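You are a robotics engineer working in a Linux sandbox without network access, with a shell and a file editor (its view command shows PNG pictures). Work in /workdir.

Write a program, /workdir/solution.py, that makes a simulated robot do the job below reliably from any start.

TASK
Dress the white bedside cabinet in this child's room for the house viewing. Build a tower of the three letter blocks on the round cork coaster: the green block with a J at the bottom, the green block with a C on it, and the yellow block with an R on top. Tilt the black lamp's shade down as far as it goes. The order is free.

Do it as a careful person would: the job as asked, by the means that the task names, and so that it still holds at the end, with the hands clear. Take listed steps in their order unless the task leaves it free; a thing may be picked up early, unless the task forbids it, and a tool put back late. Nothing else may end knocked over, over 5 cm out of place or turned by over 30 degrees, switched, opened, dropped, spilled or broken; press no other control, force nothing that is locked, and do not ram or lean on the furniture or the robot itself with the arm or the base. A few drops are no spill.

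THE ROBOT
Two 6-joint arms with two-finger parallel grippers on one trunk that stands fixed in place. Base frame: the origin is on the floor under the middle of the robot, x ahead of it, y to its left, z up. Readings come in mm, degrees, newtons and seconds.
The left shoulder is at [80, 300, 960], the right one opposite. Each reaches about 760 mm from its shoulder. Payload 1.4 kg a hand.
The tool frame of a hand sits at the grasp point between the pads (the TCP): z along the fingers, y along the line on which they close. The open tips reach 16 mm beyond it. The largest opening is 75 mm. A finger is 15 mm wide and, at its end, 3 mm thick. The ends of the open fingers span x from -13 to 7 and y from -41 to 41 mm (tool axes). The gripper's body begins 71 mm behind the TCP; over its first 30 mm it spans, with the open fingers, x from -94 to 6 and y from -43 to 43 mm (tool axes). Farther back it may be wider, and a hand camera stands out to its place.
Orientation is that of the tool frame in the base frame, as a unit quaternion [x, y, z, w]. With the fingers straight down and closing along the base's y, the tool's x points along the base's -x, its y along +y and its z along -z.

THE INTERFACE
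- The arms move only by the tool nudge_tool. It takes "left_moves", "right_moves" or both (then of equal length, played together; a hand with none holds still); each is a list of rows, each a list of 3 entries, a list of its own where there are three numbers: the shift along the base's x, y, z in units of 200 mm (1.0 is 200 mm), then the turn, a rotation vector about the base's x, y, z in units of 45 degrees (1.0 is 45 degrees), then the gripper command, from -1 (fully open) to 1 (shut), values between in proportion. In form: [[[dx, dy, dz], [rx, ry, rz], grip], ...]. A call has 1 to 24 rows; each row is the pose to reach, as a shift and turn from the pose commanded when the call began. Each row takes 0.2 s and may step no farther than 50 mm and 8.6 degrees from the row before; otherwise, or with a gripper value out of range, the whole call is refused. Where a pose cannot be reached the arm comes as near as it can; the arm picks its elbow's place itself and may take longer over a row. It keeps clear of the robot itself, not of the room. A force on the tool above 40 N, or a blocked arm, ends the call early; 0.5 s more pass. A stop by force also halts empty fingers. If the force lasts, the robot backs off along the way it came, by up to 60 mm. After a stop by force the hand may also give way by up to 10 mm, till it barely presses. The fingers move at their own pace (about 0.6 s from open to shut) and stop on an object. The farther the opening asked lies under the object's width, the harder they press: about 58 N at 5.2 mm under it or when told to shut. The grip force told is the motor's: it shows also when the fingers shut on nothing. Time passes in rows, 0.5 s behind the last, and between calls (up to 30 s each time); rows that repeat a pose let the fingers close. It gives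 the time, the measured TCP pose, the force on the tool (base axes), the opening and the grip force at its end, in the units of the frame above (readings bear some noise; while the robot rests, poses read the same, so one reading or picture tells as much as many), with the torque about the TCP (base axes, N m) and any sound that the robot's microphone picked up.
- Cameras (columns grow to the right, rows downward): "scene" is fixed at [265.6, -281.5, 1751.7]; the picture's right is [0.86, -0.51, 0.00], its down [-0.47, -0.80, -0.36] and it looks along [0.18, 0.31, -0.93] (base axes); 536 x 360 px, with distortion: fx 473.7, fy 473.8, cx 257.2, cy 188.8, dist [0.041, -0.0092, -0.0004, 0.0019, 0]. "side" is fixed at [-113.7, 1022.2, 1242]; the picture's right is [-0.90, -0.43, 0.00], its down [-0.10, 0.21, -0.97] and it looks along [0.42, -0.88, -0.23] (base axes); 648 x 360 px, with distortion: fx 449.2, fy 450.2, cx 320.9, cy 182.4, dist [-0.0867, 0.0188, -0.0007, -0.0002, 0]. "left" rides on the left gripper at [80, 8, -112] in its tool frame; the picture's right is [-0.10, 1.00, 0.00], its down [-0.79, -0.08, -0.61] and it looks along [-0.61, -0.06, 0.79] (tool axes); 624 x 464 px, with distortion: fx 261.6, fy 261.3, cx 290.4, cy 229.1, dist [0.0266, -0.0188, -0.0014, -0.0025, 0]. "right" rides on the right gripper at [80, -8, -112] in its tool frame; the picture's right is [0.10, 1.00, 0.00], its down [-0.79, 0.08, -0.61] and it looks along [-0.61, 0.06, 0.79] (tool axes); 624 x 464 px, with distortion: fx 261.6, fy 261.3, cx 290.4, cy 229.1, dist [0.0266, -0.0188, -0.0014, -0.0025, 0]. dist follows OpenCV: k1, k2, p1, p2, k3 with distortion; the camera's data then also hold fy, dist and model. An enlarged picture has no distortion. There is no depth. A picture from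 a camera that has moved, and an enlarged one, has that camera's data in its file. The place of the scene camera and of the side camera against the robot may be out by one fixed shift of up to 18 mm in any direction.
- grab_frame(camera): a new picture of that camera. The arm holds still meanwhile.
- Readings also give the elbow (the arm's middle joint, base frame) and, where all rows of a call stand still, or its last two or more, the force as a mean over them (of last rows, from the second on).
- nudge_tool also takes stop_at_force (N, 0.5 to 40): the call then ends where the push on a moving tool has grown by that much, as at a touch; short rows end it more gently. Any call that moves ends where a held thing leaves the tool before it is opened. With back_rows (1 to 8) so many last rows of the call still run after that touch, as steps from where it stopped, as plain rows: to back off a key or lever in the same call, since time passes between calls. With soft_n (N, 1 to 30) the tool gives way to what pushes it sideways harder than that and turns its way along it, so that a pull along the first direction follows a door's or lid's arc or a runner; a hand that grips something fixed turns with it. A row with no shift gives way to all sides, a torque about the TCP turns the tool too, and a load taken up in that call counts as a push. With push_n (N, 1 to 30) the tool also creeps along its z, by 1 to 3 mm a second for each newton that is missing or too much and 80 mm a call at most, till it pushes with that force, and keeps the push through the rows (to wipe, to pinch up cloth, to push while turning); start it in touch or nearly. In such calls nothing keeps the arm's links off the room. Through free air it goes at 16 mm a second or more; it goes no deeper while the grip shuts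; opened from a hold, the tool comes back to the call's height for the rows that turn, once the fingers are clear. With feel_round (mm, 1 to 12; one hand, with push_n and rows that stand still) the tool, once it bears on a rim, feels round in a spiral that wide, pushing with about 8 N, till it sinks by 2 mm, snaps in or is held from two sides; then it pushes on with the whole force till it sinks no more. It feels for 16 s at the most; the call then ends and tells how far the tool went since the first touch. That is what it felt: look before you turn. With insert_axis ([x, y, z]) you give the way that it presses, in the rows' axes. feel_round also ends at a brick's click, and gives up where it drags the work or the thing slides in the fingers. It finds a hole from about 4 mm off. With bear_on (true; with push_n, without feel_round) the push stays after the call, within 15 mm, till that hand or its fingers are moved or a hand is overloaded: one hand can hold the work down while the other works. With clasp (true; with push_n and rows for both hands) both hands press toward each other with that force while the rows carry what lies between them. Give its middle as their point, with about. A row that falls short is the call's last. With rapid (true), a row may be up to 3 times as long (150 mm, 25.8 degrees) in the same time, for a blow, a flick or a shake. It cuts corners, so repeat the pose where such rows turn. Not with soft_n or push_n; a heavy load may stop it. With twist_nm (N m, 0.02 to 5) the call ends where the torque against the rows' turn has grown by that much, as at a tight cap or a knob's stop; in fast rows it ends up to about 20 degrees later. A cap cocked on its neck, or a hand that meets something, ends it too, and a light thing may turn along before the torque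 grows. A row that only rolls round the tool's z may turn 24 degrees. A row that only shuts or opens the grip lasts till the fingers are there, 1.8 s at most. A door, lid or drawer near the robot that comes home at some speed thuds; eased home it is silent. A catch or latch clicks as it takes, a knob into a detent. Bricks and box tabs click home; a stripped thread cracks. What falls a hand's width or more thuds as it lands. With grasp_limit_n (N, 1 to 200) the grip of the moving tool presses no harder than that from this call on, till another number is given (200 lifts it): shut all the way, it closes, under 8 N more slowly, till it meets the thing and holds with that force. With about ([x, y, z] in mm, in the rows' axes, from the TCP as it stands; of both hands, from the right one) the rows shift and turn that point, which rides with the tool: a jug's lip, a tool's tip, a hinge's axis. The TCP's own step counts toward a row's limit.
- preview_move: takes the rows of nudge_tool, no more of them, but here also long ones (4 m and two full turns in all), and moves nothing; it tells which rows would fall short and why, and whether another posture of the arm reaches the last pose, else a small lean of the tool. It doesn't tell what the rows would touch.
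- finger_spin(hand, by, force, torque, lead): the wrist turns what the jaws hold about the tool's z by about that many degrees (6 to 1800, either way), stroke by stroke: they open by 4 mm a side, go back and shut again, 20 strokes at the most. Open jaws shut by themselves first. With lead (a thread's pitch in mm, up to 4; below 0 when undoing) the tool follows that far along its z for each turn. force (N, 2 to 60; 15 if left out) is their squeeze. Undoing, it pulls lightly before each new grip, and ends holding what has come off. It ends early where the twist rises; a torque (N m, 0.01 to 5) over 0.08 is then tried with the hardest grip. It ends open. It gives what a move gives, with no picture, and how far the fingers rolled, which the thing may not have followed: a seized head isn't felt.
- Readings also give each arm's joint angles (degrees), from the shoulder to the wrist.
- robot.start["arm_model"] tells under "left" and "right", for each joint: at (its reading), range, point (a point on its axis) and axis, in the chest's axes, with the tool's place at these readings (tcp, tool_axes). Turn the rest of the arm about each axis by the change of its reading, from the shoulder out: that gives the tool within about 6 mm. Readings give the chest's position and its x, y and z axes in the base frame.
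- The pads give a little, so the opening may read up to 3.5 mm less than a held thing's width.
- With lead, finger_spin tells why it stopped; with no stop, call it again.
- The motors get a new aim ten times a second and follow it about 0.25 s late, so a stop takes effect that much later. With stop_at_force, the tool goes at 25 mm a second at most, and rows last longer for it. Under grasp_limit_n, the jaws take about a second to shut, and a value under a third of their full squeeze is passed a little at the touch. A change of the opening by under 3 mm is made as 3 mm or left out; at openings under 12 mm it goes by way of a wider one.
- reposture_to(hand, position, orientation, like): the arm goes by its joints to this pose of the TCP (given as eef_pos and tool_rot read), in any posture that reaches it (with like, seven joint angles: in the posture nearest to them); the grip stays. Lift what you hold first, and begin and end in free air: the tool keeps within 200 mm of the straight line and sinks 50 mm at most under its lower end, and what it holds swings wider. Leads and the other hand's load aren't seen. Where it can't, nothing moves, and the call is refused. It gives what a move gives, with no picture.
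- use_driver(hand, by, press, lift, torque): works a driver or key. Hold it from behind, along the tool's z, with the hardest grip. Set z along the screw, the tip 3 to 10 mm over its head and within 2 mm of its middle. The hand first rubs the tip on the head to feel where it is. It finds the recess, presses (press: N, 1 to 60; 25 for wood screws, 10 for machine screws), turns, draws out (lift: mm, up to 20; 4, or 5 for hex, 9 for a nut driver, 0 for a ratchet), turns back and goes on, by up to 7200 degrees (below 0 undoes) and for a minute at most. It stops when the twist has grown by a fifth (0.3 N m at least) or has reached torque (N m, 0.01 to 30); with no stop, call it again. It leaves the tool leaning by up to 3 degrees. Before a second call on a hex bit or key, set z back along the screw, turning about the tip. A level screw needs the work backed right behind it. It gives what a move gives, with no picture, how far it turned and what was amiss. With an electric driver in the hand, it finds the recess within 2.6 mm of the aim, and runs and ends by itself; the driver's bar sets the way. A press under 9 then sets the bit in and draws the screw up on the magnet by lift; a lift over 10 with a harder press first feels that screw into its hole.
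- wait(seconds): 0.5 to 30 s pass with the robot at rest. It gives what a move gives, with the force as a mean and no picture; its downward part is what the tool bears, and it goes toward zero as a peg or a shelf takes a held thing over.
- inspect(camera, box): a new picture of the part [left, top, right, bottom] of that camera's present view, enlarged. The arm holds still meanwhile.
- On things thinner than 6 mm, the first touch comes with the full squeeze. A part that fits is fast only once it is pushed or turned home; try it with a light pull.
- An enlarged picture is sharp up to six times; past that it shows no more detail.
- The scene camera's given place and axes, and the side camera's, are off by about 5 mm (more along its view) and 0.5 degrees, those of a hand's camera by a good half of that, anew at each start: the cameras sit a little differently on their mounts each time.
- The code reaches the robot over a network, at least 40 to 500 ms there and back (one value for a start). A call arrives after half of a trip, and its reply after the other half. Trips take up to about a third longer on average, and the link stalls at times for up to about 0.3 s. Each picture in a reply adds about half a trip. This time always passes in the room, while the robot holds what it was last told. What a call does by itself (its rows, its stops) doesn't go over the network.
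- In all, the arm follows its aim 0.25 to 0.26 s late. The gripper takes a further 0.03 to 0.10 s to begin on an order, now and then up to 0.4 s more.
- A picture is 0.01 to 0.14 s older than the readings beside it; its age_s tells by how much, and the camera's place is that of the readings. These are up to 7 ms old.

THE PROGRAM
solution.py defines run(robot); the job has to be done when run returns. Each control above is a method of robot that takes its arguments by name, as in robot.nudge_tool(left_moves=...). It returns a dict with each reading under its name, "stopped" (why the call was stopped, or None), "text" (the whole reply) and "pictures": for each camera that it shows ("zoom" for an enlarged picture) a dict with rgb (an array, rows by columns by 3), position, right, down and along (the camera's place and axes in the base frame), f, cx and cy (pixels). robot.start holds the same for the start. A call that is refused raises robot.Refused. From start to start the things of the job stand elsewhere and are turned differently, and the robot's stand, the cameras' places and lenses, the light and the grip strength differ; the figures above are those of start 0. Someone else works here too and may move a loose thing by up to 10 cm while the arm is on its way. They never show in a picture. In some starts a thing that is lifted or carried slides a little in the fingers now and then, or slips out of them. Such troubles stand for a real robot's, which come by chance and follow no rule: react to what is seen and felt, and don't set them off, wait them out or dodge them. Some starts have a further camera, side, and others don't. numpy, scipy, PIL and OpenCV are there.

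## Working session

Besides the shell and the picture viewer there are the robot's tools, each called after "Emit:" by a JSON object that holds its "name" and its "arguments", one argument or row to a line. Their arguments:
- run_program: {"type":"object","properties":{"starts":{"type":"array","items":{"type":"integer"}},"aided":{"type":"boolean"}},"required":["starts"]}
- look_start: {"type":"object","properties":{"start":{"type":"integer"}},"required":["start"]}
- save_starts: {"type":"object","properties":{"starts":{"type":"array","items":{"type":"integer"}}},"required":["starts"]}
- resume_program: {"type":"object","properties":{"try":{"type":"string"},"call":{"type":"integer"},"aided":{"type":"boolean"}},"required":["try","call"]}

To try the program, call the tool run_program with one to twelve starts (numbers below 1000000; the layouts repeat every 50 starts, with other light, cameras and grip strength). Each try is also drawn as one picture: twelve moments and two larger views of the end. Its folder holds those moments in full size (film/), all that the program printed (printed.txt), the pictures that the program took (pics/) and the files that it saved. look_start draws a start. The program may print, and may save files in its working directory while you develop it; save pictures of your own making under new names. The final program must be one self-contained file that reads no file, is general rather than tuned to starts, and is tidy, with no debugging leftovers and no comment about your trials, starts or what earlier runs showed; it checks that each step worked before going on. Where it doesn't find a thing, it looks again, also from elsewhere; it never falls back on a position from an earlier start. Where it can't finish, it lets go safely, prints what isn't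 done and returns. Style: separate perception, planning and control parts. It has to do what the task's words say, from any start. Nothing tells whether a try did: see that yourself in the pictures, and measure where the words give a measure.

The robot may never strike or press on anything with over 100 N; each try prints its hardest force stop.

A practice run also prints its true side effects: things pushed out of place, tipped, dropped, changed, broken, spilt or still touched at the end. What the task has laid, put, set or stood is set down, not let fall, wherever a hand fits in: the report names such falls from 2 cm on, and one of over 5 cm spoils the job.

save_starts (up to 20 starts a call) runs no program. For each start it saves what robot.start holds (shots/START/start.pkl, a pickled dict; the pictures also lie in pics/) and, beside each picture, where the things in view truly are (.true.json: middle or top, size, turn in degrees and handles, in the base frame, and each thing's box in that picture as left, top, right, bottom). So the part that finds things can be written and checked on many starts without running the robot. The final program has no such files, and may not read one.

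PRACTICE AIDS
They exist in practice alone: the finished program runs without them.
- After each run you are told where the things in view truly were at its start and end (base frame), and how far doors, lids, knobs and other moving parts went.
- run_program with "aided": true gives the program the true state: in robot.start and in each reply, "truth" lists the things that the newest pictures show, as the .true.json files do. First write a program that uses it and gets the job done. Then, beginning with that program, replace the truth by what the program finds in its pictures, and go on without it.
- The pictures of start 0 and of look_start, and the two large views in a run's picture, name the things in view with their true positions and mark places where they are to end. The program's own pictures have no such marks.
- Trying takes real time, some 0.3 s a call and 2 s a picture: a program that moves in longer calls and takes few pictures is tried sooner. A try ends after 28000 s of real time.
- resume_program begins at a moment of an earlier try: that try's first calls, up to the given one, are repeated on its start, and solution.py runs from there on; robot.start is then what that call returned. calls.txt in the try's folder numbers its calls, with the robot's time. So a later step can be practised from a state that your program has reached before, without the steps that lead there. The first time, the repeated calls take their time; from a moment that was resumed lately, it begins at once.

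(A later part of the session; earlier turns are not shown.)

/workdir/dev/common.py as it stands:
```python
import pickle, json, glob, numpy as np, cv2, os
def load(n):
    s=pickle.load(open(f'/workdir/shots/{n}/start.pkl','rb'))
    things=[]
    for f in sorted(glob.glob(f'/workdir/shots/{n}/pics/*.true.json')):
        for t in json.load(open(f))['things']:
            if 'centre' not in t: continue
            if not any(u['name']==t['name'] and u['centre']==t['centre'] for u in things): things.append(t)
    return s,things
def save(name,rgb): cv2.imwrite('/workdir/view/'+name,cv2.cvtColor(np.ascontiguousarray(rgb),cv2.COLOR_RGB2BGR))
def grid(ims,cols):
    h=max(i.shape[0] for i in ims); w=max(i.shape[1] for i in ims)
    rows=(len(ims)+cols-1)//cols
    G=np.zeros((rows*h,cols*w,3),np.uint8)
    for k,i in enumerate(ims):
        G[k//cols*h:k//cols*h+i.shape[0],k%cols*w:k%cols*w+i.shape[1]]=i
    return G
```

```bash
cd /workdir; cat dev/p5_job.py; cat dev/show.py
```

```text
# ======================================================================================
# The job
# ======================================================================================

LOOKOUTS = np.array([(350, 320, 930, -35, 42), (400, 330, 950, -60, 45), (350, 220, 900, -10, 45),
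                     (330, 120, 880, -25, 50)], float)
MOST_STEPS = 24


@dataclass
class Load:
    """The block in the fingers: its pose in the tool's axes, and where it was taken."""
    letter: str
    held: Cube
    origin: Cube


class Job:
    """Builds the tower, tilts the shade, and looks everything over when a step fails."""

    def __init__(self, robot):
        self.hand, self.idle_hand = Hand(robot, "left"), Hand(robot, "right")
        self.arm, self.eyes = self.hand.arm, Eyes(robot, self.hand)
        self.world, self.load = World(), None
        self.lowest = None  # the shade's elevation as seen at its stop
        self.gate = 14.0  # a thing seen farther than this from its place has been moved

    def run(self):
        """Gives what is left undone."""
        self.idle_hand.move(shifted(self.idle_hand.pose, (-70, -100, 40)))
        surveyed = False
        for _ in range(MOST_STEPS):
            try:
                self.clear_hand()
                if not surveyed:
                    self.survey()
                    if not self.undone():
                        return []
                if self.world.built() < len(TOWER):
                    self.move_block()
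                elif not self.shade_down():
                    self.tilt_shade()
                surveyed = bool(self.undone())
            except Trouble as trouble:
                print(f"Looking again: {trouble}.")
                surveyed = False
        return self.give_up()

    def shade_down(self):
        lamp = self.world.lamp
        return lamp is not None and self.lowest is not None and lamp.elevation < self.lowest + 3

    def undone(self):
        tasks = [f"block {letter} is not in the tower" for letter in TOWER[self.world.built():]]
        return tasks + ([] if self.shade_down() else ["the shade is not all the way down"])

    def give_up(self):
        try:
            self.clear_hand()
            self.travel(LOOKOUTS[0])
        except Trouble as trouble:
            print(f"The hand stays where it is: {trouble}.")
        return self.undone() or ["the last check did not pass"]

    # ---- Moving

    def go(self, goal, within, **options):
        stopped = self.hand.settle(goal, within, **options)
        if stopped:
            raise Trouble(f"the arm was stopped ({stopped})")

    def travel(self, goal):
        held = self.load and self.load.held
        path = plan_path(self.arm, self.world, self.hand.pose, goal, self.hand.opening, held)
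        if path is None:
            raise Trouble("there is no clear way for the hand")
        for pose in path:
            self.go(pose, 5.0)

    # ---- Looking the things over

    def survey(self):
        """Finds all things anew, and calibrates the arm against them."""
        found = World(self.world.top, outline=self.world.outline)
        for lookout in LOOKOUTS if self.world.lamp else LOOKOUTS[:2]:
            self.travel(lookout)
            self.eyes.search("scene", found, self.world)
            registered = self.register(found)
            for camera in ["left"] * registered + ["side"] * ("side" in self.eyes.lenses):
                if found.missing():
                    self.eyes.search(camera, found, self.world)
            self.world.lamp = found.lamp or self.world.lamp
            if self.arm.sightings and not found.missing():
                break
        else:
            raise Trouble("not found: " + ", ".join(found.missing() or ["a block to go by"]))
        if found.outline is None:
            found.note_outline()
        self.world = found
        stacked = [k for k in TOWER if level_distance(found.blocks[k].centre, found.coaster) < 25]
        if stacked and tuple(stacked) == TOWER[:len(stacked)]:
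            self.eyes.measure_tower(found, len(stacked))

    def register(self, world):
        """Calibrates the arm on a block that the scene camera shows unmoved before and after."""
        lens = self.eyes.lens("left")
        for letter in sorted(world.blocks, key=lambda k: -lens.scale(world.blocks[k].centre)):
            known = world.blocks[letter]
            if not lens.shows(known.centre):
                continue
            seen = self.eyes.block("left", world, letter, 30 if self.arm.sightings else 75)
            again = seen and self.eyes.block("scene", world, letter, 20)
            if again and level_distance(at_rest(world, again, self.eyes.lens("scene")).centre, known.centre) < 4:
                self.calibrate(seen, known)
                return True
        return False

    def calibrate(self, seen, known, turned=True):
        weight = float(turned and known.lean < 1)
        self.arm.calibrate(self.hand.reading, seen, known, [1, 1, 1, weight, weight, weight])

    def take_sighting(self, name, seen, known):
        """Calibrates the arm on a thing that is where it was; else it has been moved."""
        if seen is None:
            raise Trouble(f"{name} is not where it was")
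        turned = name != "coaster"
        if np.linalg.norm(seen.centre - known.centre) > self.gate or (turned and seen.angle_to(known) > self.gate / 2):
            self.gate += 3.0
            raise Trouble(f"{name} has shifted")
        self.calibrate(seen, known, turned)

    # ---- Blocks

    def move_block(self):
        transfer = next_transfer(self.arm, self.world)
        if transfer is None:
            raise Trouble("the next block cannot be reached")
        self.pick(transfer)
        if transfer.place is None:
            self.stack(transfer.yaw)
        else:
            self.set_aside(transfer.place, transfer.yaw)

    def pick(self, transfer):
        """Comes down on a block in stages, looking at it each time, and lifts it."""
        letter, known = transfer.letter, self.world.blocks[transfer.letter]
        self.hand.set_opening(transfer.opening)
        self.travel(backed(transfer.grasp, BACK_OFF))
        for _ in range(8):
            self.take_sighting(letter, self.eyes.block("left", self.world, letter, 22), known)
            miss = (transfer.grasp - self.hand.pose)[:3] @ tool_axes(transfer.grasp)
            aside, ahead = np.hypot(miss[0], miss[1]), miss[2]
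            if aside < 3.0 and abs(ahead) < 3.0:
                break
            distance = ahead if aside > 6 and ahead > 20 else 28.0 if ahead > 38 else 0.0
            self.hand.settle(backed(transfer.grasp, distance), 2.0, step=12.0, stop_at_force=22)
        else:
            raise Trouble(f"the fingers do not get round {letter}")
        self.hand.set_opening(0.0)
        self.load = Load(letter, known.relative_to(*self.hand.place), known)
        self.world = self.world.without(letter)
        self.check_grip()
        self.go(shifted(self.hand.pose, LIFT * UP), 5.0, step=12.0)
        self.look_at_load()

    def check_grip(self):
        if not BLOCK - 6 < self.hand.opening < 1.5 * BLOCK:
            raise Trouble(f"{self.load.letter} is not in the fingers")

    def look_at_load(self, below=None):
        """Measures how the block lies in the fingers, and the thing under it."""
        self.check_grip()
        held, support = self.eyes.load(self.world, self.load.letter, self.load.held, below)
        if held is None:
            raise Trouble(f"{self.load.letter} is not seen in the fingers")
        self.load.held = held
        if below == "coaster":
            self.take_sighting(below, support, Cube.upright(self.world.coaster, 0.0))
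        elif below:
            self.take_sighting(below, support, self.world.blocks[below])

    def carry_over(self, place, yaw, most_lean):
        """Brings the held block over a place. Gives the azimuth and the lean to leave it at."""
        aim = choose_release(self.arm, self.world, self.load.letter, self.load.held, place, yaw, most_lean)
        if aim is None:
            raise Trouble(f"{self.load.letter} cannot be set down as it is held")
        self.travel(shifted(release_pose(self.load.held, place, *aim), LIFT * UP))
        return aim

    def stack(self, yaw):
        """Lowers the held block onto its seat in stages, looking at both each time."""
        letter = self.load.letter
        seat, below = self.world.seat(letter), (("coaster",) + TOWER)[TOWER.index(letter)]
        aim, planned, last_gap = None, self.load.held, np.inf
        for look in range(14):
            if aim is None or self.load.held.angle_to(planned) > 4:
                aim, planned = self.carry_over(seat, yaw, 4.0), self.load.held
            else:
                goal = release_pose(self.load.held, seat, *aim)
                aside, gap = level_distance(goal, self.hand.pose), (self.hand.pose - goal)[2]
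                lined_up = aside < 1.6 + 0.2 * look
                if lined_up and (gap < 0.8 or last_gap - 0.3 < gap < 3.0):
                    break
                last_gap = gap
                if gap < 13 and lined_up:
                    stopped = self.hand.move(shifted(goal, -1.5 * UP), step=4.0)
                else:
                    stopped = self.hand.settle(shifted(goal, 7.0 * UP), 1.2, step=8.0)
                if stopped:
                    raise Trouble(f"the arm was stopped ({stopped})")
            self.look_at_load(below)
        else:
            raise Trouble(f"{letter} does not come to rest on its seat")
        self.let_go(seat)
        if not self.eyes.measure_tower(self.world, TOWER.index(letter) + 1):
            raise Trouble(f"{letter} is not seen in the tower")

    def set_aside(self, place, yaw):
        """Sets the held block down on the bare top."""
        aim = self.carry_over(place, yaw, 24.0)
        self.go(shifted(release_pose(self.load.held, place, *aim), -3.0 * UP), 4.0, step=6.0)
        self.let_go(place)

    def let_go(self, place):
        """Opens the fingers and draws them back from the block."""
        yaw = self.load.held.placed_at(*self.hand.place).yaw
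        self.world, self.load = self.world.with_block(self.load.letter, Cube.upright(place, yaw)), None
        self.hand.set_opening(WORK_OPENING)
        self.go(backed(self.hand.pose, BACK_OFF), 6.0, step=10.0)

    def clear_hand(self):
        """After a failed step: puts back what the fingers hold, or leaves a dropped block be."""
        if self.load is None:
            return
        self.hand.set_opening(0.0)
        if self.hand.opening < BLOCK - 6:
            self.load = None
            self.go(backed(shifted(self.hand.pose, 10 * UP), 30), 6.0)
            self.hand.set_opening(WORK_OPENING)
            return
        origin = self.load.origin
        for place in [origin.centre, *free_places(self.world, self.load.letter, origin.centre)]:
            if choose_release(self.arm, self.world, self.load.letter, self.load.held, place, 0.0, 24.0) is not None:
                return self.set_aside(place, origin.yaw)
        raise Trouble("there is no place for the held block")

    # ---- The shade

    def look_at_lamp(self, elevation):
        lamp = self.eyes.lamp("scene", replace(self.world.lamp, elevation=elevation))
        if lamp is None:
            raise Trouble("the lamp is not where it was")
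        return lamp

    def tilt_shade(self):
        """Presses the shade down, the last part in small steps, until it gives way no more."""
        aim = pressing_aim(self.arm, self.world)
        if aim is None:
            raise Trouble("the shade cannot be reached")
        self.hand.set_opening(0.0)
        self.travel(waiting_pose(self.world.lamp, aim))
        lamp = self.look_at_lamp(self.world.lamp.elevation)
        if level_distance(lamp.hinge, self.world.lamp.hinge) > 10:
            raise Trouble("the lamp has been moved")
        self.world.lamp, stalls = lamp, 0
        try:
            self.press(pressing_arc(lamp, aim, lamp.elevation + 12, min(lamp.elevation, -20.0)))
            self.world.lamp = seen = self.look_at_lamp(min(lamp.elevation, -20.0))
            for _ in range(16):
                last = seen.elevation
                step = np.clip(last - Lamp.LOWEST - 6, 3.0, 24.0)
                arc = pressing_arc(lamp, aim, last, last - step)
                self.press(arc + self.hand.pose - pressing_pose(replace(lamp, elevation=last), aim))
                self.world.lamp = seen = self.look_at_lamp(max(last - step, Lamp.LOWEST))
                stalls = stalls + 1 if seen.elevation > last - 0.8 else 0
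                dragged = level_distance(seen.foot, lamp.foot) > 4
                if dragged or stalls >= (2 if seen.elevation < Lamp.LOWEST + 5 else 6):
                    break
        finally:
            self.hand.settle(shifted(self.hand.pose, STAND_OFF * self.world.lamp.shade_axes()[2]), 6.0)
        if seen.elevation > Lamp.LOWEST + 5:
            raise Trouble("the shade has not come down to its stop")
        self.lowest = seen.elevation

    def press(self, poses):
        for part in np.array_split(poses, len(poses) // Hand.MOST_ROWS + 1):
            stopped = self.hand.follow(part)
            if stopped:
                raise Trouble(f"the arm was stopped ({stopped})")


def run(robot):
    undone = Job(robot).run()
    print("Not done: " + "; ".join(undone) + "." if undone else "The tower stands and the shade is down.")
# show.py RUN call call ... : overlays of the fits on the pictures
from common import *
import sys
exec(open('/workdir/dev/built.py').read())
def un(x):
    if isinstance(x,tuple) and x[0]=='Cube': return Cube(x[1],x[2])
    if isinstance(x,tuple) and x[0]=='Lamp': return Lamp(*x[1:])
    if isinstance(x,list): return [un(y) for y in x]
    return x
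def fits(run):
    F,P=pickle.load(open(glob.glob(f'/workdir/runs/{run}*/fits.pkl')[0],'rb')); out=[]
    for kind,n,d,args,r in F:
        v=object.__new__(View); v.__dict__.update(d); v.rgb=P[n].astype(np.float32); out.append((kind,n,v,un(args),un(r)))
    return out
def dots(im,v,p,col):
    for u in v.project(p): cv2.circle(im,(int(u[0]*16),int(u[1]*16)),16,col,-1,cv2.LINE_AA,4)
def overlay(F,n):
    im=None
    for kind,m,v,args,r in F:
        if m!=n: continue
        if im is None: im=v.rgb.astype(np.uint8).copy()
        if kind=='find_cube':
            c=r if r is not None else args[1][0]
            _,(p,_,o,_)=visible_frames(v,c,frame_samples(5),hidden_by(v,args[3])); dots(im,v,p,(255,0,0) if r is not None else (0,0,255))
        if kind=='find_coaster':
            c=r if r is not None else args[0]
            for z in (0,6): dots(im,v,c+50*heading(np.arange(0,360,6.))-z*UP,(255,0,0) if r is not None else (0,0,255))
        if kind=='fit_lamp': dots(im,v,lamp_outline(r[0],v.position)[0](r[0]),(255,0,0))
    cv2.putText(im,str(n),(5,22),0,.7,(255,255,0),2); return im
if __name__=='__main__':
    F=fits(sys.argv[1]); save('z.png',grid([overlay(F,int(n)) for n in sys.argv[2:]],3))
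```

```bash
cd /workdir; grep -n "TILT_SHADE" runs/010_start4/out.txt; awk '/TILT_SHADE/{f=1} f' runs/010_start4/out.txt | cut -c1-220 | head -150
```

```text
322:[163   187s] TILT_SHADE
356:[189   216s] TILT_SHADE
389:[216   244s] TILT_SHADE
419:[239   268s] TILT_SHADE
448:[262   292s] TILT_SHADE
[163   187s] TILT_SHADE
[164   189s]     open 0.00 0.00
[165   194s]     move [ 555.6  -26.3 1183.5  -62.1   88.2] err [ 0.6 -0.5  9.   0.3  0.7] F [-4.9  2.  -1.9]
[166   195s]     move [ 555.6  -26.3 1183.5  -62.1   88.2] err [ 1.6 -0.3  4.9 -0.1  0.9] F [-1.6 -0.6 -0.7]
[167   196s]     move [ 555.6  -26.3 1183.5  -62.1   88.2] err [ 0.7  0.2  0.4 -0.2  0.2] F [ 3.2 -1.7  3.6]
[168   198s]     move [ 585.2  -76.3 1145.9  -62.1   84. ] err [-2.1  3.9 -1.   0.3 -0. ] F [-7.8  4.  -3.7]
[169   198s]      lamp Lamp([ 608.7 -210.1  731. ] az 98.0 el 1.9) F [-7.8  4.  -3.7] (33.00)
[171   202s]      lamp Lamp([ 608.1 -207.   731. ] az 98.0 el -18.0) F [ 5.6 -3.3  2.5] (11.60)
[173   205s]      lamp Lamp([ 607.9 -205.7  731. ] az 97.9 el -35.0) F [ 0.6 -0.3  3.5] (-4.90)
[174   207s]     move [ 584.2  -17.  1071.2  -61.4   86.1] err [ -1.8  -3.6 -29.1  -0.6  -2.4] F [ 9.1 -3.2 -0.8]
[175   208s]     move [ 584.2  -17.  1071.2  -61.4   86.1] err [ -3.4  -0.6 -11.5  -0.3  -1.4] F [ 0.8 -1.1 -1.6]
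[176   209s]     move [ 584.2  -17.  1071.2  -61.4   86.1] err [-1.2 -0.3 -1.4 -0.1 -0.5] F [ 0.1 -0.4 -1.9]
Looking again: the shade has not come down to its stop.
[176   209s] SURVEY
[178   216s]     move [350. 320. 930. -35.  42.] err [-1.6 -0.8  1.6 -0.2 -0.1] F [1.1 1.2 1.5]
[180   216s]      coaster [525.7  54.2 736.8] q 0.93
[181   216s]      cube yellow Cube([527.9  50.1 824. ] yaw -28.1 lean 0.3) q 0.75
[182   216s]      cube green Cube([527.3  50.8 759.4] yaw -30.1 lean 0.8) q 0.00
[183   216s]      lamp Lamp([ 608.1 -205.8  731. ] az 98.0 el -35.6) F [1.1 1.2 1.5] (-5.80)
[183   216s]   search scene top 730.96 co [525.7  54.2 737. ] {R: Cube([528.   50.6 822. ] yaw -28.1 lean 0.0)} Lamp([ 608.1 -205.8  731. ] az 98.0 el -35.6)
[184   216s]      cube yellow Cube([521.3  54.5 819.4] yaw -28.2 lean 0.2) q 0.64
[185   216s]      cube yellow Cube([527.9  50.  824.3] yaw -27.8 lean 0.2) q 0.75
[185   216s]    miss [-6.7  3.9 -2.5] [ 0.2  0.1 -0.1]
[185   216s]     cal [-0.6 -0.5  2.1 -6.1  3.1 -5.6] [-13.7 -17.5  17.8] pose [354.5 316.4 932.3 -35.   42.3]
[187   216s]      cube green Cube([527.6  52.2 788.6] yaw -28.9 lean 0.3) q 0.75
[187   216s]      letter None
[188   216s]      cube green Cube([527.3  52.2 754.6] yaw -29.4 lean 0.1) q 0.72
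[188   216s]      letter None
[188   216s]   search left top 730.96 co [525.7  54.2 737. ] {R: Cube([528.   50.6 822. ] yaw -28.1 lean 0.0), C: Cube([527.7  52.  788. ] yaw -28.9 lean 0.0), J: Cube([527.4  52.  754. ] yaw -29.4 lean 0.0)} Lamp([ 608.
[189   216s]      coaster [526.7  53.  737.2] q 0.83
[189   216s]      cube green Cube([526.9  52.7 754.9] yaw -29.4 lean 0.2) q 0.74
[189   216s]      cube green Cube([527.8  51.9 788.4] yaw -29.2 lean 0.1) q 0.72
[189   216s]      cube yellow Cube([527.3  51.5 822.3] yaw -28.2 lean 0.4) q 0.64
[189   216s]   tower True ([ 0.2 -0.3  0. ], [ 0.8 -0.8  0. ], [-0.5 -0.3  0. ]) (-29.45, -29.16, -28.19)
[189   216s] TILT_SHADE
[190   220s]     open 0.00 0.00
[192   226s]     move [ 581.2  -13.9 1069.1  -82.    76. ] err [ 2.9 -0.3  7.4  0.1 -0.1] F [ 6.4 -0.2  3.4]
[193   228s]     move [ 581.2  -13.9 1069.1  -82.    76. ] err [ -0.3  -0.9 -11.1  -0.2   0.1] F [-1.9  1.4  0.1]
[194   229s]     move [ 581.2  -13.9 1069.1  -82.    76. ] err [-0.1 -1.5 -2.5 -0.2 -0. ] F [1.8 0.3 0.4]
[195   229s]      lamp Lamp([ 607.6 -205.4  731. ] az 97.8 el -36.2) F [1.8 0.3 0.4] (-5.80)
[197   231s]      lamp Lamp([ 607.6 -205.2  731. ] az 97.8 el -36.4) F [ 3.3 -0.3  1. ] (-5.90)
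[199   233s]      lamp Lamp([ 607.9 -206.   731. ] az 98.0 el -41.2) F [2.8 0.4 3.2] (-12.00)
[201   235s]      lamp Lamp([ 609.5 -210.1  731. ] az 98.7 el -48.3) F [-1.8  1.4  2.4] (-22.60)
[202   236s]     move [ 582.7   -8.8 1026.8  -82.2   77.4] err [ -1.   -4.3 -28.9   0.2  -1.8] F [ 6.9 -2.1 -1.3]
[203   238s]     move [ 582.7   -8.8 1026.8  -82.2   77.4] err [-4.4  0.8 -1.7 -0.3 -0.2] F [-0.2 -0.9 -1.3]
Looking again: the shade has not come down to its stop.
[203   238s] SURVEY
[205   244s]     move [350. 320. 930. -35.  42.] err [-0.3  0.5  1.1 -0.1 -0.1] F [ 1.7  0.4 -0.4]
[207   244s]      coaster [525.7  54.1 737.2] q 0.99
[208   244s]      cube yellow Cube([527.9  50.  824.1] yaw -28.0 lean 0.3) q 0.75
[209   244s]      cube green Cube([527.2  46.5 743. ] yaw -32.0 lean 0.9) q 0.00
[210   244s]      lamp Lamp([ 607.1 -205.   731. ] az 97.6 el -53.4) F [ 1.7  0.4 -0.4] (-23.80)
[210   244s]   search scene top 730.96 co [525.7  54.2 737. ] {R: Cube([528.   50.5 822. ] yaw -28.0 lean 0.0)} Lamp([ 607.1 -205.   731. ] az 97.6 el -53.4)
[211   244s]      cube yellow Cube([528.2  50.4 821.9] yaw -28.2 lean 0.4) q 0.64
[212   244s]      cube yellow Cube([527.9  49.9 824.4] yaw -27.8 lean 0.3) q 0.75
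[212   244s]    miss [ 0.2 -0.2 -0.1] [-0.4  0.2 -0.1]
[212   244s]     cal [-0.4 -0.6  2.  -5.9  3.  -5.5] [-14.6 -18.7  16.6] pose [348.6 320.3 931.5 -34.9  42.1]
[214   244s]      cube green Cube([527.6  52.1 788.7] yaw -28.8 lean 0.3) q 0.74
[214   244s]      letter None
[215   244s]      cube green Cube([527.1  52.5 754.8] yaw -29.3 lean 0.1) q 0.74
[215   244s]      letter None
[215   244s]   search left top 730.96 co [525.7  54.2 737. ] {R: Cube([528.   50.5 822. ] yaw -28.0 lean 0.0), C: Cube([527.7  52.  788. ] yaw -28.8 lean 0.0), J: Cube([527.3  52.2 754. ] yaw -29.3 lean 0.0)} Lamp([ 607.
[216   244s]      coaster [526.8  52.9 737.1] q 0.83
[216   244s]      cube green Cube([526.8  52.9 755. ] yaw -29.2 lean 0.1) q 0.72
[216   244s]      cube green Cube([527.8  51.8 788.4] yaw -28.9 lean 0.2) q 0.72
[216   244s]      cube yellow Cube([527.   51.9 822.4] yaw -27.8 lean 0.4) q 0.64
[216   244s]   tower True ([ 0.  -0.1  0. ], [ 1.  -1.1  0. ], [-0.8  0.1  0. ]) (-29.24, -28.94, -27.78)
[216   244s] TILT_SHADE
[217   249s]     open 0.00 0.00
[219   256s]     move [ 580.7   -6.5 1023.2  -82.4   76. ] err [ 1.1  1.7 -1.1  0.5 -0.3] F [-6.1  2.  -1.2]
[220   256s]      lamp Lamp([ 607.1 -204.9  731. ] az 97.6 el -53.6) F [-6.1  2.  -1.2] (-23.80)
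[222   258s]      lamp Lamp([ 609.5 -210.5  731. ] az 98.8 el -49.2) F [2.4 0.7 2.6] (-23.80)
[224   259s]      lamp Lamp([ 609.6 -211.   731. ] az 99.1 el -48.8) F [6.1 0.2 2.1] (-23.90)
[225   260s]     move [ 581.    -9.8 1026.8  -83.5   76.7] err [  0.2  -4.3 -26.3   0.4  -1. ] F [ 3.3 -0.3 -1.6]
[226   262s]     move [ 581.    -9.8 1026.8  -83.5   76.7] err [-0.7 -0.2  2.7 -0.  -0.1] F [-0.4 -0.9 -2.3]
Looking again: the shade has not come down to its stop.
[226   262s] SURVEY
[228   268s]     move [350. 320. 930. -35.  42.] err [-1.7 -1.1 -0.6  0.2  0. ] F [3.9 1.3 0.2]
[230   268s]      coaster [525.7  54.  737.4] q 0.98
[231   268s]      cube yellow Cube([527.9  50.  824.2] yaw -28.0 lean 0.3) q 0.75
[232   268s]      cube green Cube([527.9  47.2 751.8] yaw -31.4 lean 0.3) q 0.00
[233   268s]      lamp Lamp([ 609.6 -210.6  731. ] az 98.9 el -49.7) F [3.9 1.3 0.2] (-24.50)
[233   268s]   search scene top 730.96 co [525.7  54.2 737. ] {R: Cube([528.   50.5 822. ] yaw -28.0 lean 0.0)} Lamp([ 609.6 -210.6  731. ] az 98.9 el -49.7)
[234   268s]      cube yellow Cube([527.6  51.2 822.2] yaw -27.9 lean 0.4) q 0.65
[235   268s]      cube yellow Cube([527.9  49.9 824.4] yaw -27.8 lean 0.2) q 0.75
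[235   268s]    miss [-0.4  0.7  0.2] [-0.4  0.   0.1]
[235   268s]     cal [-0.7 -0.8  2.5 -6.3  3.1 -5.7] [-12.2 -16.3  17.8] pose [349.5 319.2 929.5 -35.   42. ]
[237   268s]      cube green Cube([528.   51.5 788.4] yaw -29.1 lean 0.1) q 0.74
[237   268s]      letter None
[238   268s]      cube green Cube([527.2  52.2 754.8] yaw -29.3 lean 0.1) q 0.74
[238   268s]      letter None
[238   268s]   search left top 730.96 co [525.7  54.2 737. ] {R: Cube([528.   50.5 822. ] yaw -28.0 lean 0.0), C: Cube([528.1  51.4 788. ] yaw -29.1 lean 0.0), J: Cube([527.4  52.  754. ] yaw -29.3 lean 0.0)} Lamp([ 609.
[239   268s]      coaster [526.7  52.7 737.2] q 0.83
[239   268s]      cube green Cube([526.9  52.5 755. ] yaw -29.3 lean 0.1) q 0.74
[239   268s]      cube green Cube([527.6  51.9 788.6] yaw -29.0 lean 0.4) q 0.72
[239   268s]      cube yellow Cube([527.5  51.  822.2] yaw -28.4 lean 0.5) q 0.65
[239   268s]   tower True ([ 0.2 -0.2  0. ], [ 0.7 -0.7  0. ], [-0.1 -0.9  0. ]) (-29.30, -28.99, -28.36)
[239   268s] TILT_SHADE
[240   273s]     open 0.00 0.00
[242   279s]     move [ 578.6  -12.9 1033.   -81.1   76. ] err [-1.7  1.7  3.6 -0.2 -0. ] F [-7.4  2.5 -1.2]
[243   279s]      lamp Lamp([ 609.6 -211.   731. ] az 99.0 el -49.4) F [-7.4  2.5 -1.2] (-24.50)
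[245   281s]      lamp Lamp([ 609.6 -211.   731. ] az 99.1 el -49.5) F [-0.4  1.1  1.8] (-24.50)
[247   283s]      lamp Lamp([ 606.7 -204.9  731. ] az 97.3 el -54.3) F [-4.5  3.1  1.4] (-24.50)
[248   284s]     move [ 579.   -15.5 1029.   -81.7   76.5] err [  2.   -2.4 -18.2   0.4  -1. ] F [10.1 -2.9  0.6]
[249   286s]     move [ 579.   -15.5 1029.   -81.7   76.5] err [-0.3 -1.  -1.3 -0.2  0. ] F [ 2.9 -0.8 -0.4]
[249   286s] SURVEY
[251   292s]     move [350. 320. 930. -35.  42.] err [-0.5  2.2  2.   0.1  0.1] F [2.7 0.6 0.7]
[253   292s]      coaster [525.7  54.1 737.2] q 0.99
[254   292s]      cube yellow Cube([527.9  50.1 824. ] yaw -28.0 lean 0.3) q 0.75
[255   292s]      cube green Cube([527.9  48.1 752.3] yaw -31.0 lean 0.8) q 0.00
[256   292s]      lamp Lamp([ 609.2 -209.3  731. ] az 98.6 el -51.1) F [2.7 0.6 0.7] (-24.70)
[256   292s]   search scene top 730.96 co [525.7  54.1 737. ] {R: Cube([528.   50.6 822. ] yaw -28.0 lean 0.0)} Lamp([ 609.2 -209.3  731. ] az 98.6 el -51.1)
[257   292s]      cube yellow Cube([528.3  50.3 821.5] yaw -28.3 lean 0.2) q 0.52
[258   292s]      cube yellow Cube([527.9  50.  824.1] yaw -27.8 lean 0.2) q 0.75
[258   292s]    miss [ 0.3 -0.2 -0.4] [-0.2  0.1 -0.3]
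[258   292s]     cal [-0.6 -0.8  2.2 -5.9  3.  -5.7] [-13.4 -16.8  16.4] pose [348.8 322.2 932.2 -34.7  42.1]
[260   292s]      cube green Cube([527.4  52.5 788.9] yaw -28.8 lean 0.5) q 0.74
[260   292s]      letter None
[261   292s]      cube green Cube([527.5  51.9 754.5] yaw -29.4 lean 0.2) q 0.72
[261   292s]      letter None
[261   292s]   search left top 730.96 co [525.7  54.1 737. ] {R: Cube([528.   50.6 822. ] yaw -28.0 lean 0.0), C: Cube([527.6  52.2 788. ] yaw -28.8 lean 0.0), J: Cube([527.6  51.7 754. ] yaw -29.4 lean 0.0)} Lamp([ 609.
[262   292s]      coaster [526.6  52.9 737.3] q 0.83
[262   292s]      cube green Cube([527.6  51.5 754.3] yaw -29.7 lean 0.4) q 0.72
[262   292s]      cube green Cube([527.9  51.5 788.4] yaw -29.2 lean 0.3) q 0.74
[262   292s]      cube yellow Cube([527.9  50.4 821.9] yaw -28.4 lean 0.3) q 0.50
[262   292s]   tower True ([ 1.  -1.4  0. ], [ 0.3 -0.1  0. ], [ 0.  -1.1  0. ]) (-29.68, -29.18, -28.39)
[262   292s] TILT_SHADE
[263   296s]     open 0.00 0.00
[265   303s]     move [ 579.4  -11.2 1029.3  -81.4   76. ] err [ 2.4 -0.1  2.5 -0.1  0.2] F [-4.7  1.4 -1.2]
[266   303s]      lamp Lamp([ 609.6 -210.9  731. ] az 99.0 el -49.6) F [-4.7  1.4 -1.2] (-24.70)
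[268   305s]      lamp Lamp([ 609.7 -210.9  731. ] az 99.1 el -49.8) F [-2.7  0.7  0.7] (-24.70)
[270   306s]      lamp Lamp([ 607.1 -204.8  731. ] az 97.6 el -54.5) F [4.6 0.1 2.6] (-24.70)
[271   308s]     move [ 578.2  -13.2 1030.9  -82.2   76.4] err [  2.7  -3.1 -17.7   0.3  -0.9] F [ 6.3 -2.9  0. ]
[272   309s]     move [ 578.2  -13.2 1030.9  -82.2   76.4] err [-2.2 -1.2 -1.2 -0.   0.3] F [ 4.1 -2.2 -0.6]
[272   309s] SURVEY
[274   316s]     move [350. 320. 930. -35.  42.] err [ 0.1  1.5 -0.6 -0.1 -0.2] F [2.9 1.  0.3]
[276   316s]      coaster [525.7  54.  737.3] q 0.99
[277   316s]      cube yellow Cube([527.9  50.  824.2] yaw -28.0 lean 0.3) q 0.75
[278   316s]      cube green Cube([527.4  20.8 745. ] yaw -42.1 lean 2.5) q 0.00
[279   316s]      lamp Lamp([ 606.9 -205.1  731. ] az 97.5 el -54.3) F [2.9 1.  0.3] (-24.70)
[279   316s]   search scene top 730.96 co [525.7  54.1 737. ] {R: Cube([528.   50.5 822. ] yaw -28.0 lean 0.0)} Lamp([ 606.9 -205.1  731. ] az 97.5 el -54.3)
[280   316s]      cube yellow Cube([528.   49.5 821.8] yaw -28.3 lean 0.3) q 0.50
[281   316s]      cube yellow Cube([527.9  49.9 824.4] yaw -27.8 lean 0.2) q 0.75
[281   316s]    miss [-0.  -1.1 -0.1] [-0.1  0.3 -0.3]
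[281   316s]     cal [-0.6 -0.6  2.8 -6.8  3.1 -5.7] [-14.2 -17.   19.6] pose [349.3 322.  930.2 -34.9  41.7]
[283   316s]      cube green Cube([527.7  52.  788.6] yaw -29.0 lean 0.2) q 0.74
[283   316s]      letter None
[284   316s]      cube green Cube([526.5  53.6 755.6] yaw -29.1 lean 0.3) q 0.72
[284   316s]      letter None
[284   316s]   search left top 730.96 co [525.7  54.1 737. ] {R: Cube([528.   50.5 822. ] yaw -28.0 lean 0.0), C: Cube([527.8  51.9 788. ] yaw -29.0 lean 0.0), J: Cube([526.8  53.1 754. ] yaw -29.1 lean 0.0)} Lamp([ 606.
```

```bash
cd /workdir/dev; cat common.py; python show.py 010_start4 169 173 220 222 245 247
```

```text
import pickle, json, glob, numpy as np, cv2, os
def load(n):
    s=pickle.load(open(f'/workdir/shots/{n}/start.pkl','rb'))
    things=[]
    for f in sorted(glob.glob(f'/workdir/shots/{n}/pics/*.true.json')):
        for t in json.load(open(f))['things']:
            if 'centre' not in t: continue
            if not any(u['name']==t['name'] and u['centre']==t['centre'] for u in things): things.append(t)
    return s,things
def save(name,rgb): cv2.imwrite('/workdir/view/'+name,cv2.cvtColor(np.ascontiguousarray(rgb),cv2.COLOR_RGB2BGR))
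def grid(ims,cols):
    h=max(i.shape[0] for i in ims); w=max(i.shape[1] for i in ims)
    rows=(len(ims)+cols-1)//cols
    G=np.zeros((rows*h,cols*w,3),np.uint8)
    for k,i in enumerate(ims):
        G[k//cols*h:k//cols*h+i.shape[0],k%cols*w:k%cols*w+i.shape[1]]=i
    return G
```

View /workdir/view/z.png

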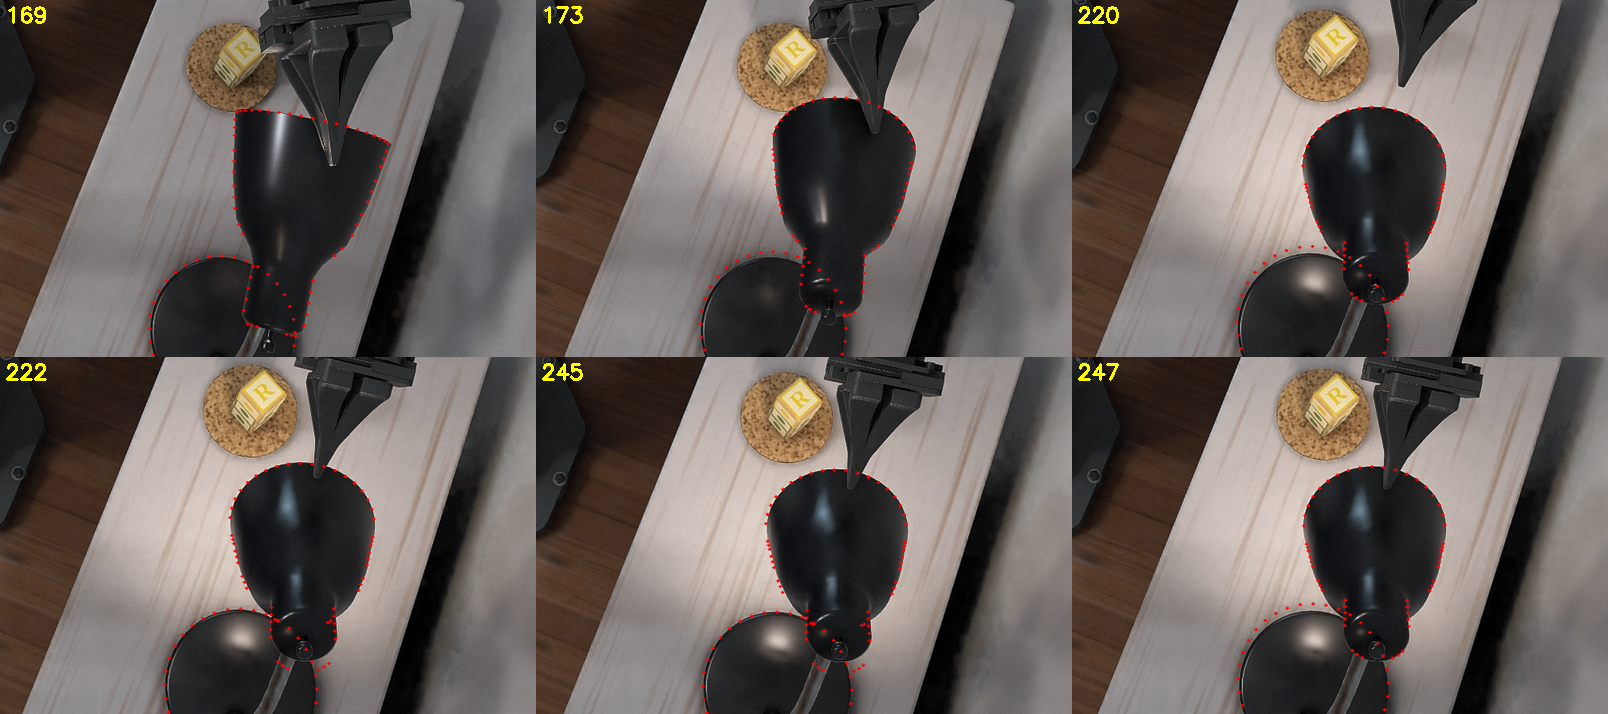

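```bash
cd /workdir; for r in 009_start0 010_start15 010_start1; do echo $r; awk '/TILT_SHADE/{f=1} f' runs/$r/out.txt | grep -v "cube\|letter\|coaster" | cut -c1-160 | head -24; done
```

```text
009_start0
[680   984s] TILT_SHADE
[681   987s]     open 0.00 0.00
[682   991s]     move [ 507.3   26.  1057.3  -62.1   56.2] err [ 0.  -0.8 -4.   0.1 -0.5] F [ 0.7 -0.4 -1.5]
[683   995s]     move [ 512.1  -20.3 1184.3  -80.3   88.2] err [-2.7  2.2 10.2  0.2  0.5] F [-8.8  2.4 -4.2]
[684   996s]     move [ 512.1  -20.3 1184.3  -80.3   88.2] err [ 1.  -0.4  4.  -0.3  0.5] F [-3.1  1.   0. ]
[685   999s]     move [ 541.2  -70.3 1146.8  -80.4   84. ] err [1.2 2.9 2.2 0.3 0.4] F [ 2.9 -0.2  1.4]
[686   999s]      lamp Lamp([ 562.2 -193.   721.8] az 99.5 el 7.8) F [ 2.9 -0.2  1.4] (33.00)
[688  1004s]      lamp Lamp([ 562.  -193.   721.8] az 97.2 el -20.9) F [ 5.  -2.8  3.6] (10.90)
[690  1008s]      lamp Lamp([ 562.2 -192.8  721.8] az 98.1 el -39.0) F [0.1 0.2 2.7] (-9.40)
[692  1011s]      lamp Lamp([ 562.3 -194.2  721.8] az 98.8 el -51.0) F [0.4 1.2 3.6] (-22.80)
[694  1013s]      lamp Lamp([ 562.1 -194.4  721.8] az 98.7 el -54.5) F [-2.2  1.7  3.1] (-26.50)
[696  1015s]      lamp Lamp([ 562.2 -194.   721.8] az 98.7 el -56.8) F [0.2 0.6 2.3] (-28.90)
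[698  1016s]      lamp Lamp([ 562.5 -194.1  721.8] az 98.7 el -57.8) F [-2.4  3.6  4.4] (-30.00)
[700  1018s]      lamp Lamp([ 562.6 -194.4  721.8] az 98.7 el -57.7) F [-3.8  3.7  6.4] (-30.00)
[702  1020s]      lamp Lamp([ 563.  -194.2  721.8] az 98.5 el -57.7) F [-5.1  6.3  6.2] (-30.00)
[703  1022s]     move [539.    3.1 996.6 -80.4  86.4] err [ -2.8  -9.7 -28.2  -0.   -1.8] F [ 5.8 -1.9 -0.7]
[704  1024s]     move [539.    3.1 996.6 -80.4  86.4] err [ -5.    0.9 -12.8  -0.2  -1.4] F [ 5.5 -1.7 -1.5]
[705  1026s]     move [539.    3.1 996.6 -80.4  86.4] err [-1.8  0.6 -4.   0.1 -0.3] F [ 0.4  0.  -0.9]
[705  1026s] SURVEY
[707  1032s]     move [350. 320. 930. -35.  42.] err [ 1.5  1.3  3.1 -0.2  0.5] F [ 2.7 -0.4  1.3]
[713  1032s]      lamp Lamp([ 562.9 -194.3  721.8] az 98.5 el -57.7) F [ 2.7 -0.4  1.3] (-30.00)
[713  1032s]   search scene top 721.80 co [553.1  48.3 727.8] {R: Cube([559.3  41.8 812.8] yaw -38.6 lean 0.0)} Lamp([ 562.9 -194.3  721.8] az 98.5 el -57.7)
[715  1032s]    miss [-2.4  2.1 -8.8] [ 0.6  1.1 -0.6]
[715  1032s]     cal [ 0.  -0.   2.8 -4.9 -0.1  0. ] [ 2.3 -0.5 11. ] pose [352.2 319.6 937.5 -35.1  43.1]
010_start15
[108   166s] TILT_SHADE
[109   170s]     open 0.00 0.00
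[111   176s]     move [ 497.5  -26.  1145.8  -59.1   81.3] err [ 0.3 -0.3 -1.5 -0.1  0. ] F [-3.2  2.3 -0.6]
[112   179s]     move [ 584.6  -57.4 1156.1  -71.6   84. ] err [-2.6 -5.1  6.9 -0.2  0.9] F [-5.5  2.3 -1.5]
[113   180s]     move [ 584.6  -57.4 1156.1  -71.6   84. ] err [ 0.1  0.2  2.8 -0.1  0.4] F [-4.1  1.4 -1.8]
[114   180s]      lamp Lamp([ 605.4 -182.6  733.1] az 98.3 el 7.2) F [-4.1  1.4 -1.8] (33.00)
[116   186s]      lamp Lamp([ 605.5 -183.1  733.1] az 98.9 el -18.9) F [ 6.1 -2.   2.4] (8.10)
[118   190s]      lamp Lamp([ 605.7 -183.2  733.1] az 98.9 el -35.8) F [-3.8  1.2  2.7] (-8.10)
[120   193s]      lamp Lamp([ 605.8 -183.   733.1] az 99.2 el -51.7) F [0.3 0.9 2.1] (-24.20)
[122   195s]      lamp Lamp([ 606.  -183.3  733.1] az 99.3 el -53.6) F [1.8 0.3 3.8] (-26.60)
[124   197s]      lamp Lamp([ 605.8 -183.4  733.1] az 99.1 el -57.1) F [4.6 0.  3.4] (-30.00)
[126   199s]      lamp Lamp([ 605.8 -183.3  733.1] az 99.1 el -57.2) F [-2.4  3.2  3.9] (-30.00)
[128   201s]      lamp Lamp([ 605.9 -183.3  733.1] az 99.0 el -57.2) F [-4.6  4.8  4.1] (-30.00)
[129   203s]     move [ 585.5   21.3 1004.3  -71.2   85.9] err [ -5.7  -8.  -36.1  -0.3  -3. ] F [ 3.8 -2.2 -1.2]
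[130   205s]     move [ 585.5   21.3 1004.3  -71.2   85.9] err [-2.4 -0.2 -7.2 -0.1 -0.5] F [ 2.9 -1.9 -1.3]
[131   207s]     move [ 585.5   21.3 1004.3  -71.2   85.9] err [-0.9  0.6 -2.4  0.1 -0.1] F [ 0.5 -0.5 -2.7]
[131   207s] SURVEY
[133   214s]     move [350. 320. 930. -35.  42.] err [1.4 2.3 1.4 0.1 0.3] F [2.  0.2 1.3]
[138   214s]      lamp Lamp([ 605.4 -183.5  733.1] az 98.6 el -56.7) F [2.  0.2 1.3] (-30.00)
[138   214s]   search scene top 733.08 co [537.2 162.1 739.1] {R: Cube([537.9 160.5 824.1] yaw -14.1 lean 0.0)} Lamp([ 605.4 -183.5  733.1] az 98.6 el -56.7)
[140   214s]    miss [-5.7  1.  -3.9] [0.1 0.6 0.1]
[140   214s]     cal [-0.2  0.8  2.6 -0.7  0.1  0.2] [ 5.7 14.1 25.5] pose [357.4 322.6 933.3 -35.2  42.5]
[143   214s]   search left top 733.08 co [537.2 162.1 739.1] {R: Cube([537.9 160.5 824.1] yaw -14.1 lean 0.0), C: Cube([536.7 160.4 790.1] yaw -14.7 lean 0.0), 
[144   214s]   tower True ([-2.5  1.   0. ], [ 0.3 -0.9  0. ], [ 1.5 -0.3  0. ]) (-14.68, -14.58, -14.26)
010_start1
[206   264s] TILT_SHADE
[207   266s]     open 0.00 0.00
[208   270s]     move [ 515.6   30.5 1085.3  -66.9   56. ] err [ 2.2  0.  -3.1  0.5 -0.2] F [ 1.  -1.2 -2. ]
[209   273s]     move [ 511.7   -8.6 1210.7  -79.9   88.2] err [ 0.5 -0.9 10.2  0.3  0.7] F [ 3.2 -1.7  3.2]
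[210   274s]     move [ 511.7   -8.6 1210.7  -79.9   88.2] err [-0.7 -0.6  1.3 -0.1  0.1] F [ 3.6 -2.7  2.9]
[211   276s]     move [ 540.7  -58.4 1173.1  -79.9   84. ] err [-3.1  3.9  3.7 -0.4  0.5] F [-6.9  3.2 -3.5]
[212   277s]     move [ 540.7  -58.4 1173.1  -79.9   84. ] err [0.6 0.5 0.2 0.  0.1] F [-6.7  4.6 -3.1]
[213   277s]      lamp Lamp([ 563.2 -183.4  750.3] az 100.6 el 5.8) F [-6.7  4.6 -3.1] (33.00)
[215   282s]      lamp Lamp([ 563.7 -184.   750.3] az 100.6 el -15.4) F [ 4.9 -3.   3.1] (12.20)
[217   285s]      lamp Lamp([ 563.7 -183.7  750.3] az 100.3 el -36.2) F [1.6 0.1 3.9] (-6.60)
[219   288s]      lamp Lamp([ 563.8 -184.1  750.3] az 100.8 el -50.5) F [0.6 0.1 4. ] (-22.90)
[221   289s]      lamp Lamp([ 563.9 -184.2  750.3] az 100.8 el -53.2) F [-0.2  1.2  2.1] (-25.80)
[223   290s]      lamp Lamp([ 563.8 -184.5  750.3] az 100.6 el -56.3) F [1.3 0.  2.1] (-29.20)
[225   291s]      lamp Lamp([ 563.7 -184.7  750.3] az 100.6 el -57.0) F [-1.8  2.4  4.6] (-30.00)
[227   293s]      lamp Lamp([ 563.8 -184.7  750.3] az 100.7 el -57.0) F [-1.4  3.8  5.9] (-30.00)
[228   294s]     move [ 533.8   19.1 1023.1  -79.5   85.5] err [ -3.6  -8.3 -29.2   0.   -1.8] F [ 4.7 -2.  -0.6]
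[229   296s]     move [ 533.8   19.1 1023.1  -79.5   85.5] err [ -3.2   1.3 -10.3  -0.3  -0.9] F [-0.6  0.1 -1.8]
[230   297s]     move [ 533.8   19.1 1023.1  -79.5   85.5] err [ 0.1  0.4  2.6 -0.   0.3] F [-1.2  0.  -2. ]
[230   297s] SURVEY
[232   303s]     move [350. 320. 930. -35.  42.] err [-1.3  0.4  2.3 -0.1  0.2] F [-1.1 -2.2  0.8]
[238   303s]      lamp Lamp([ 563.9 -184.6  750.3] az 100.7 el -57.0) F [-1.1 -2.2  0.8] (-30.00)
[238   303s]   search scene top 750.30 co [583.5  32.3 756.3] {R: Cube([576.8  25.9 843.3] yaw 39.7 lean 12.8)} Lamp([ 563.9 -184.6  750.3] az 100.7 el -57.0)
[240   303s]    miss [ -1.5  15.3 -11.7] [24.5 30.   7. ]
[240   303s]     cal [ 2.4  1.6  2.3 -2.4 -3.3  0.2] [-3.8 -4.4 47.9] pose [351.7 308.9 938.5 -35.4  42.6]
```

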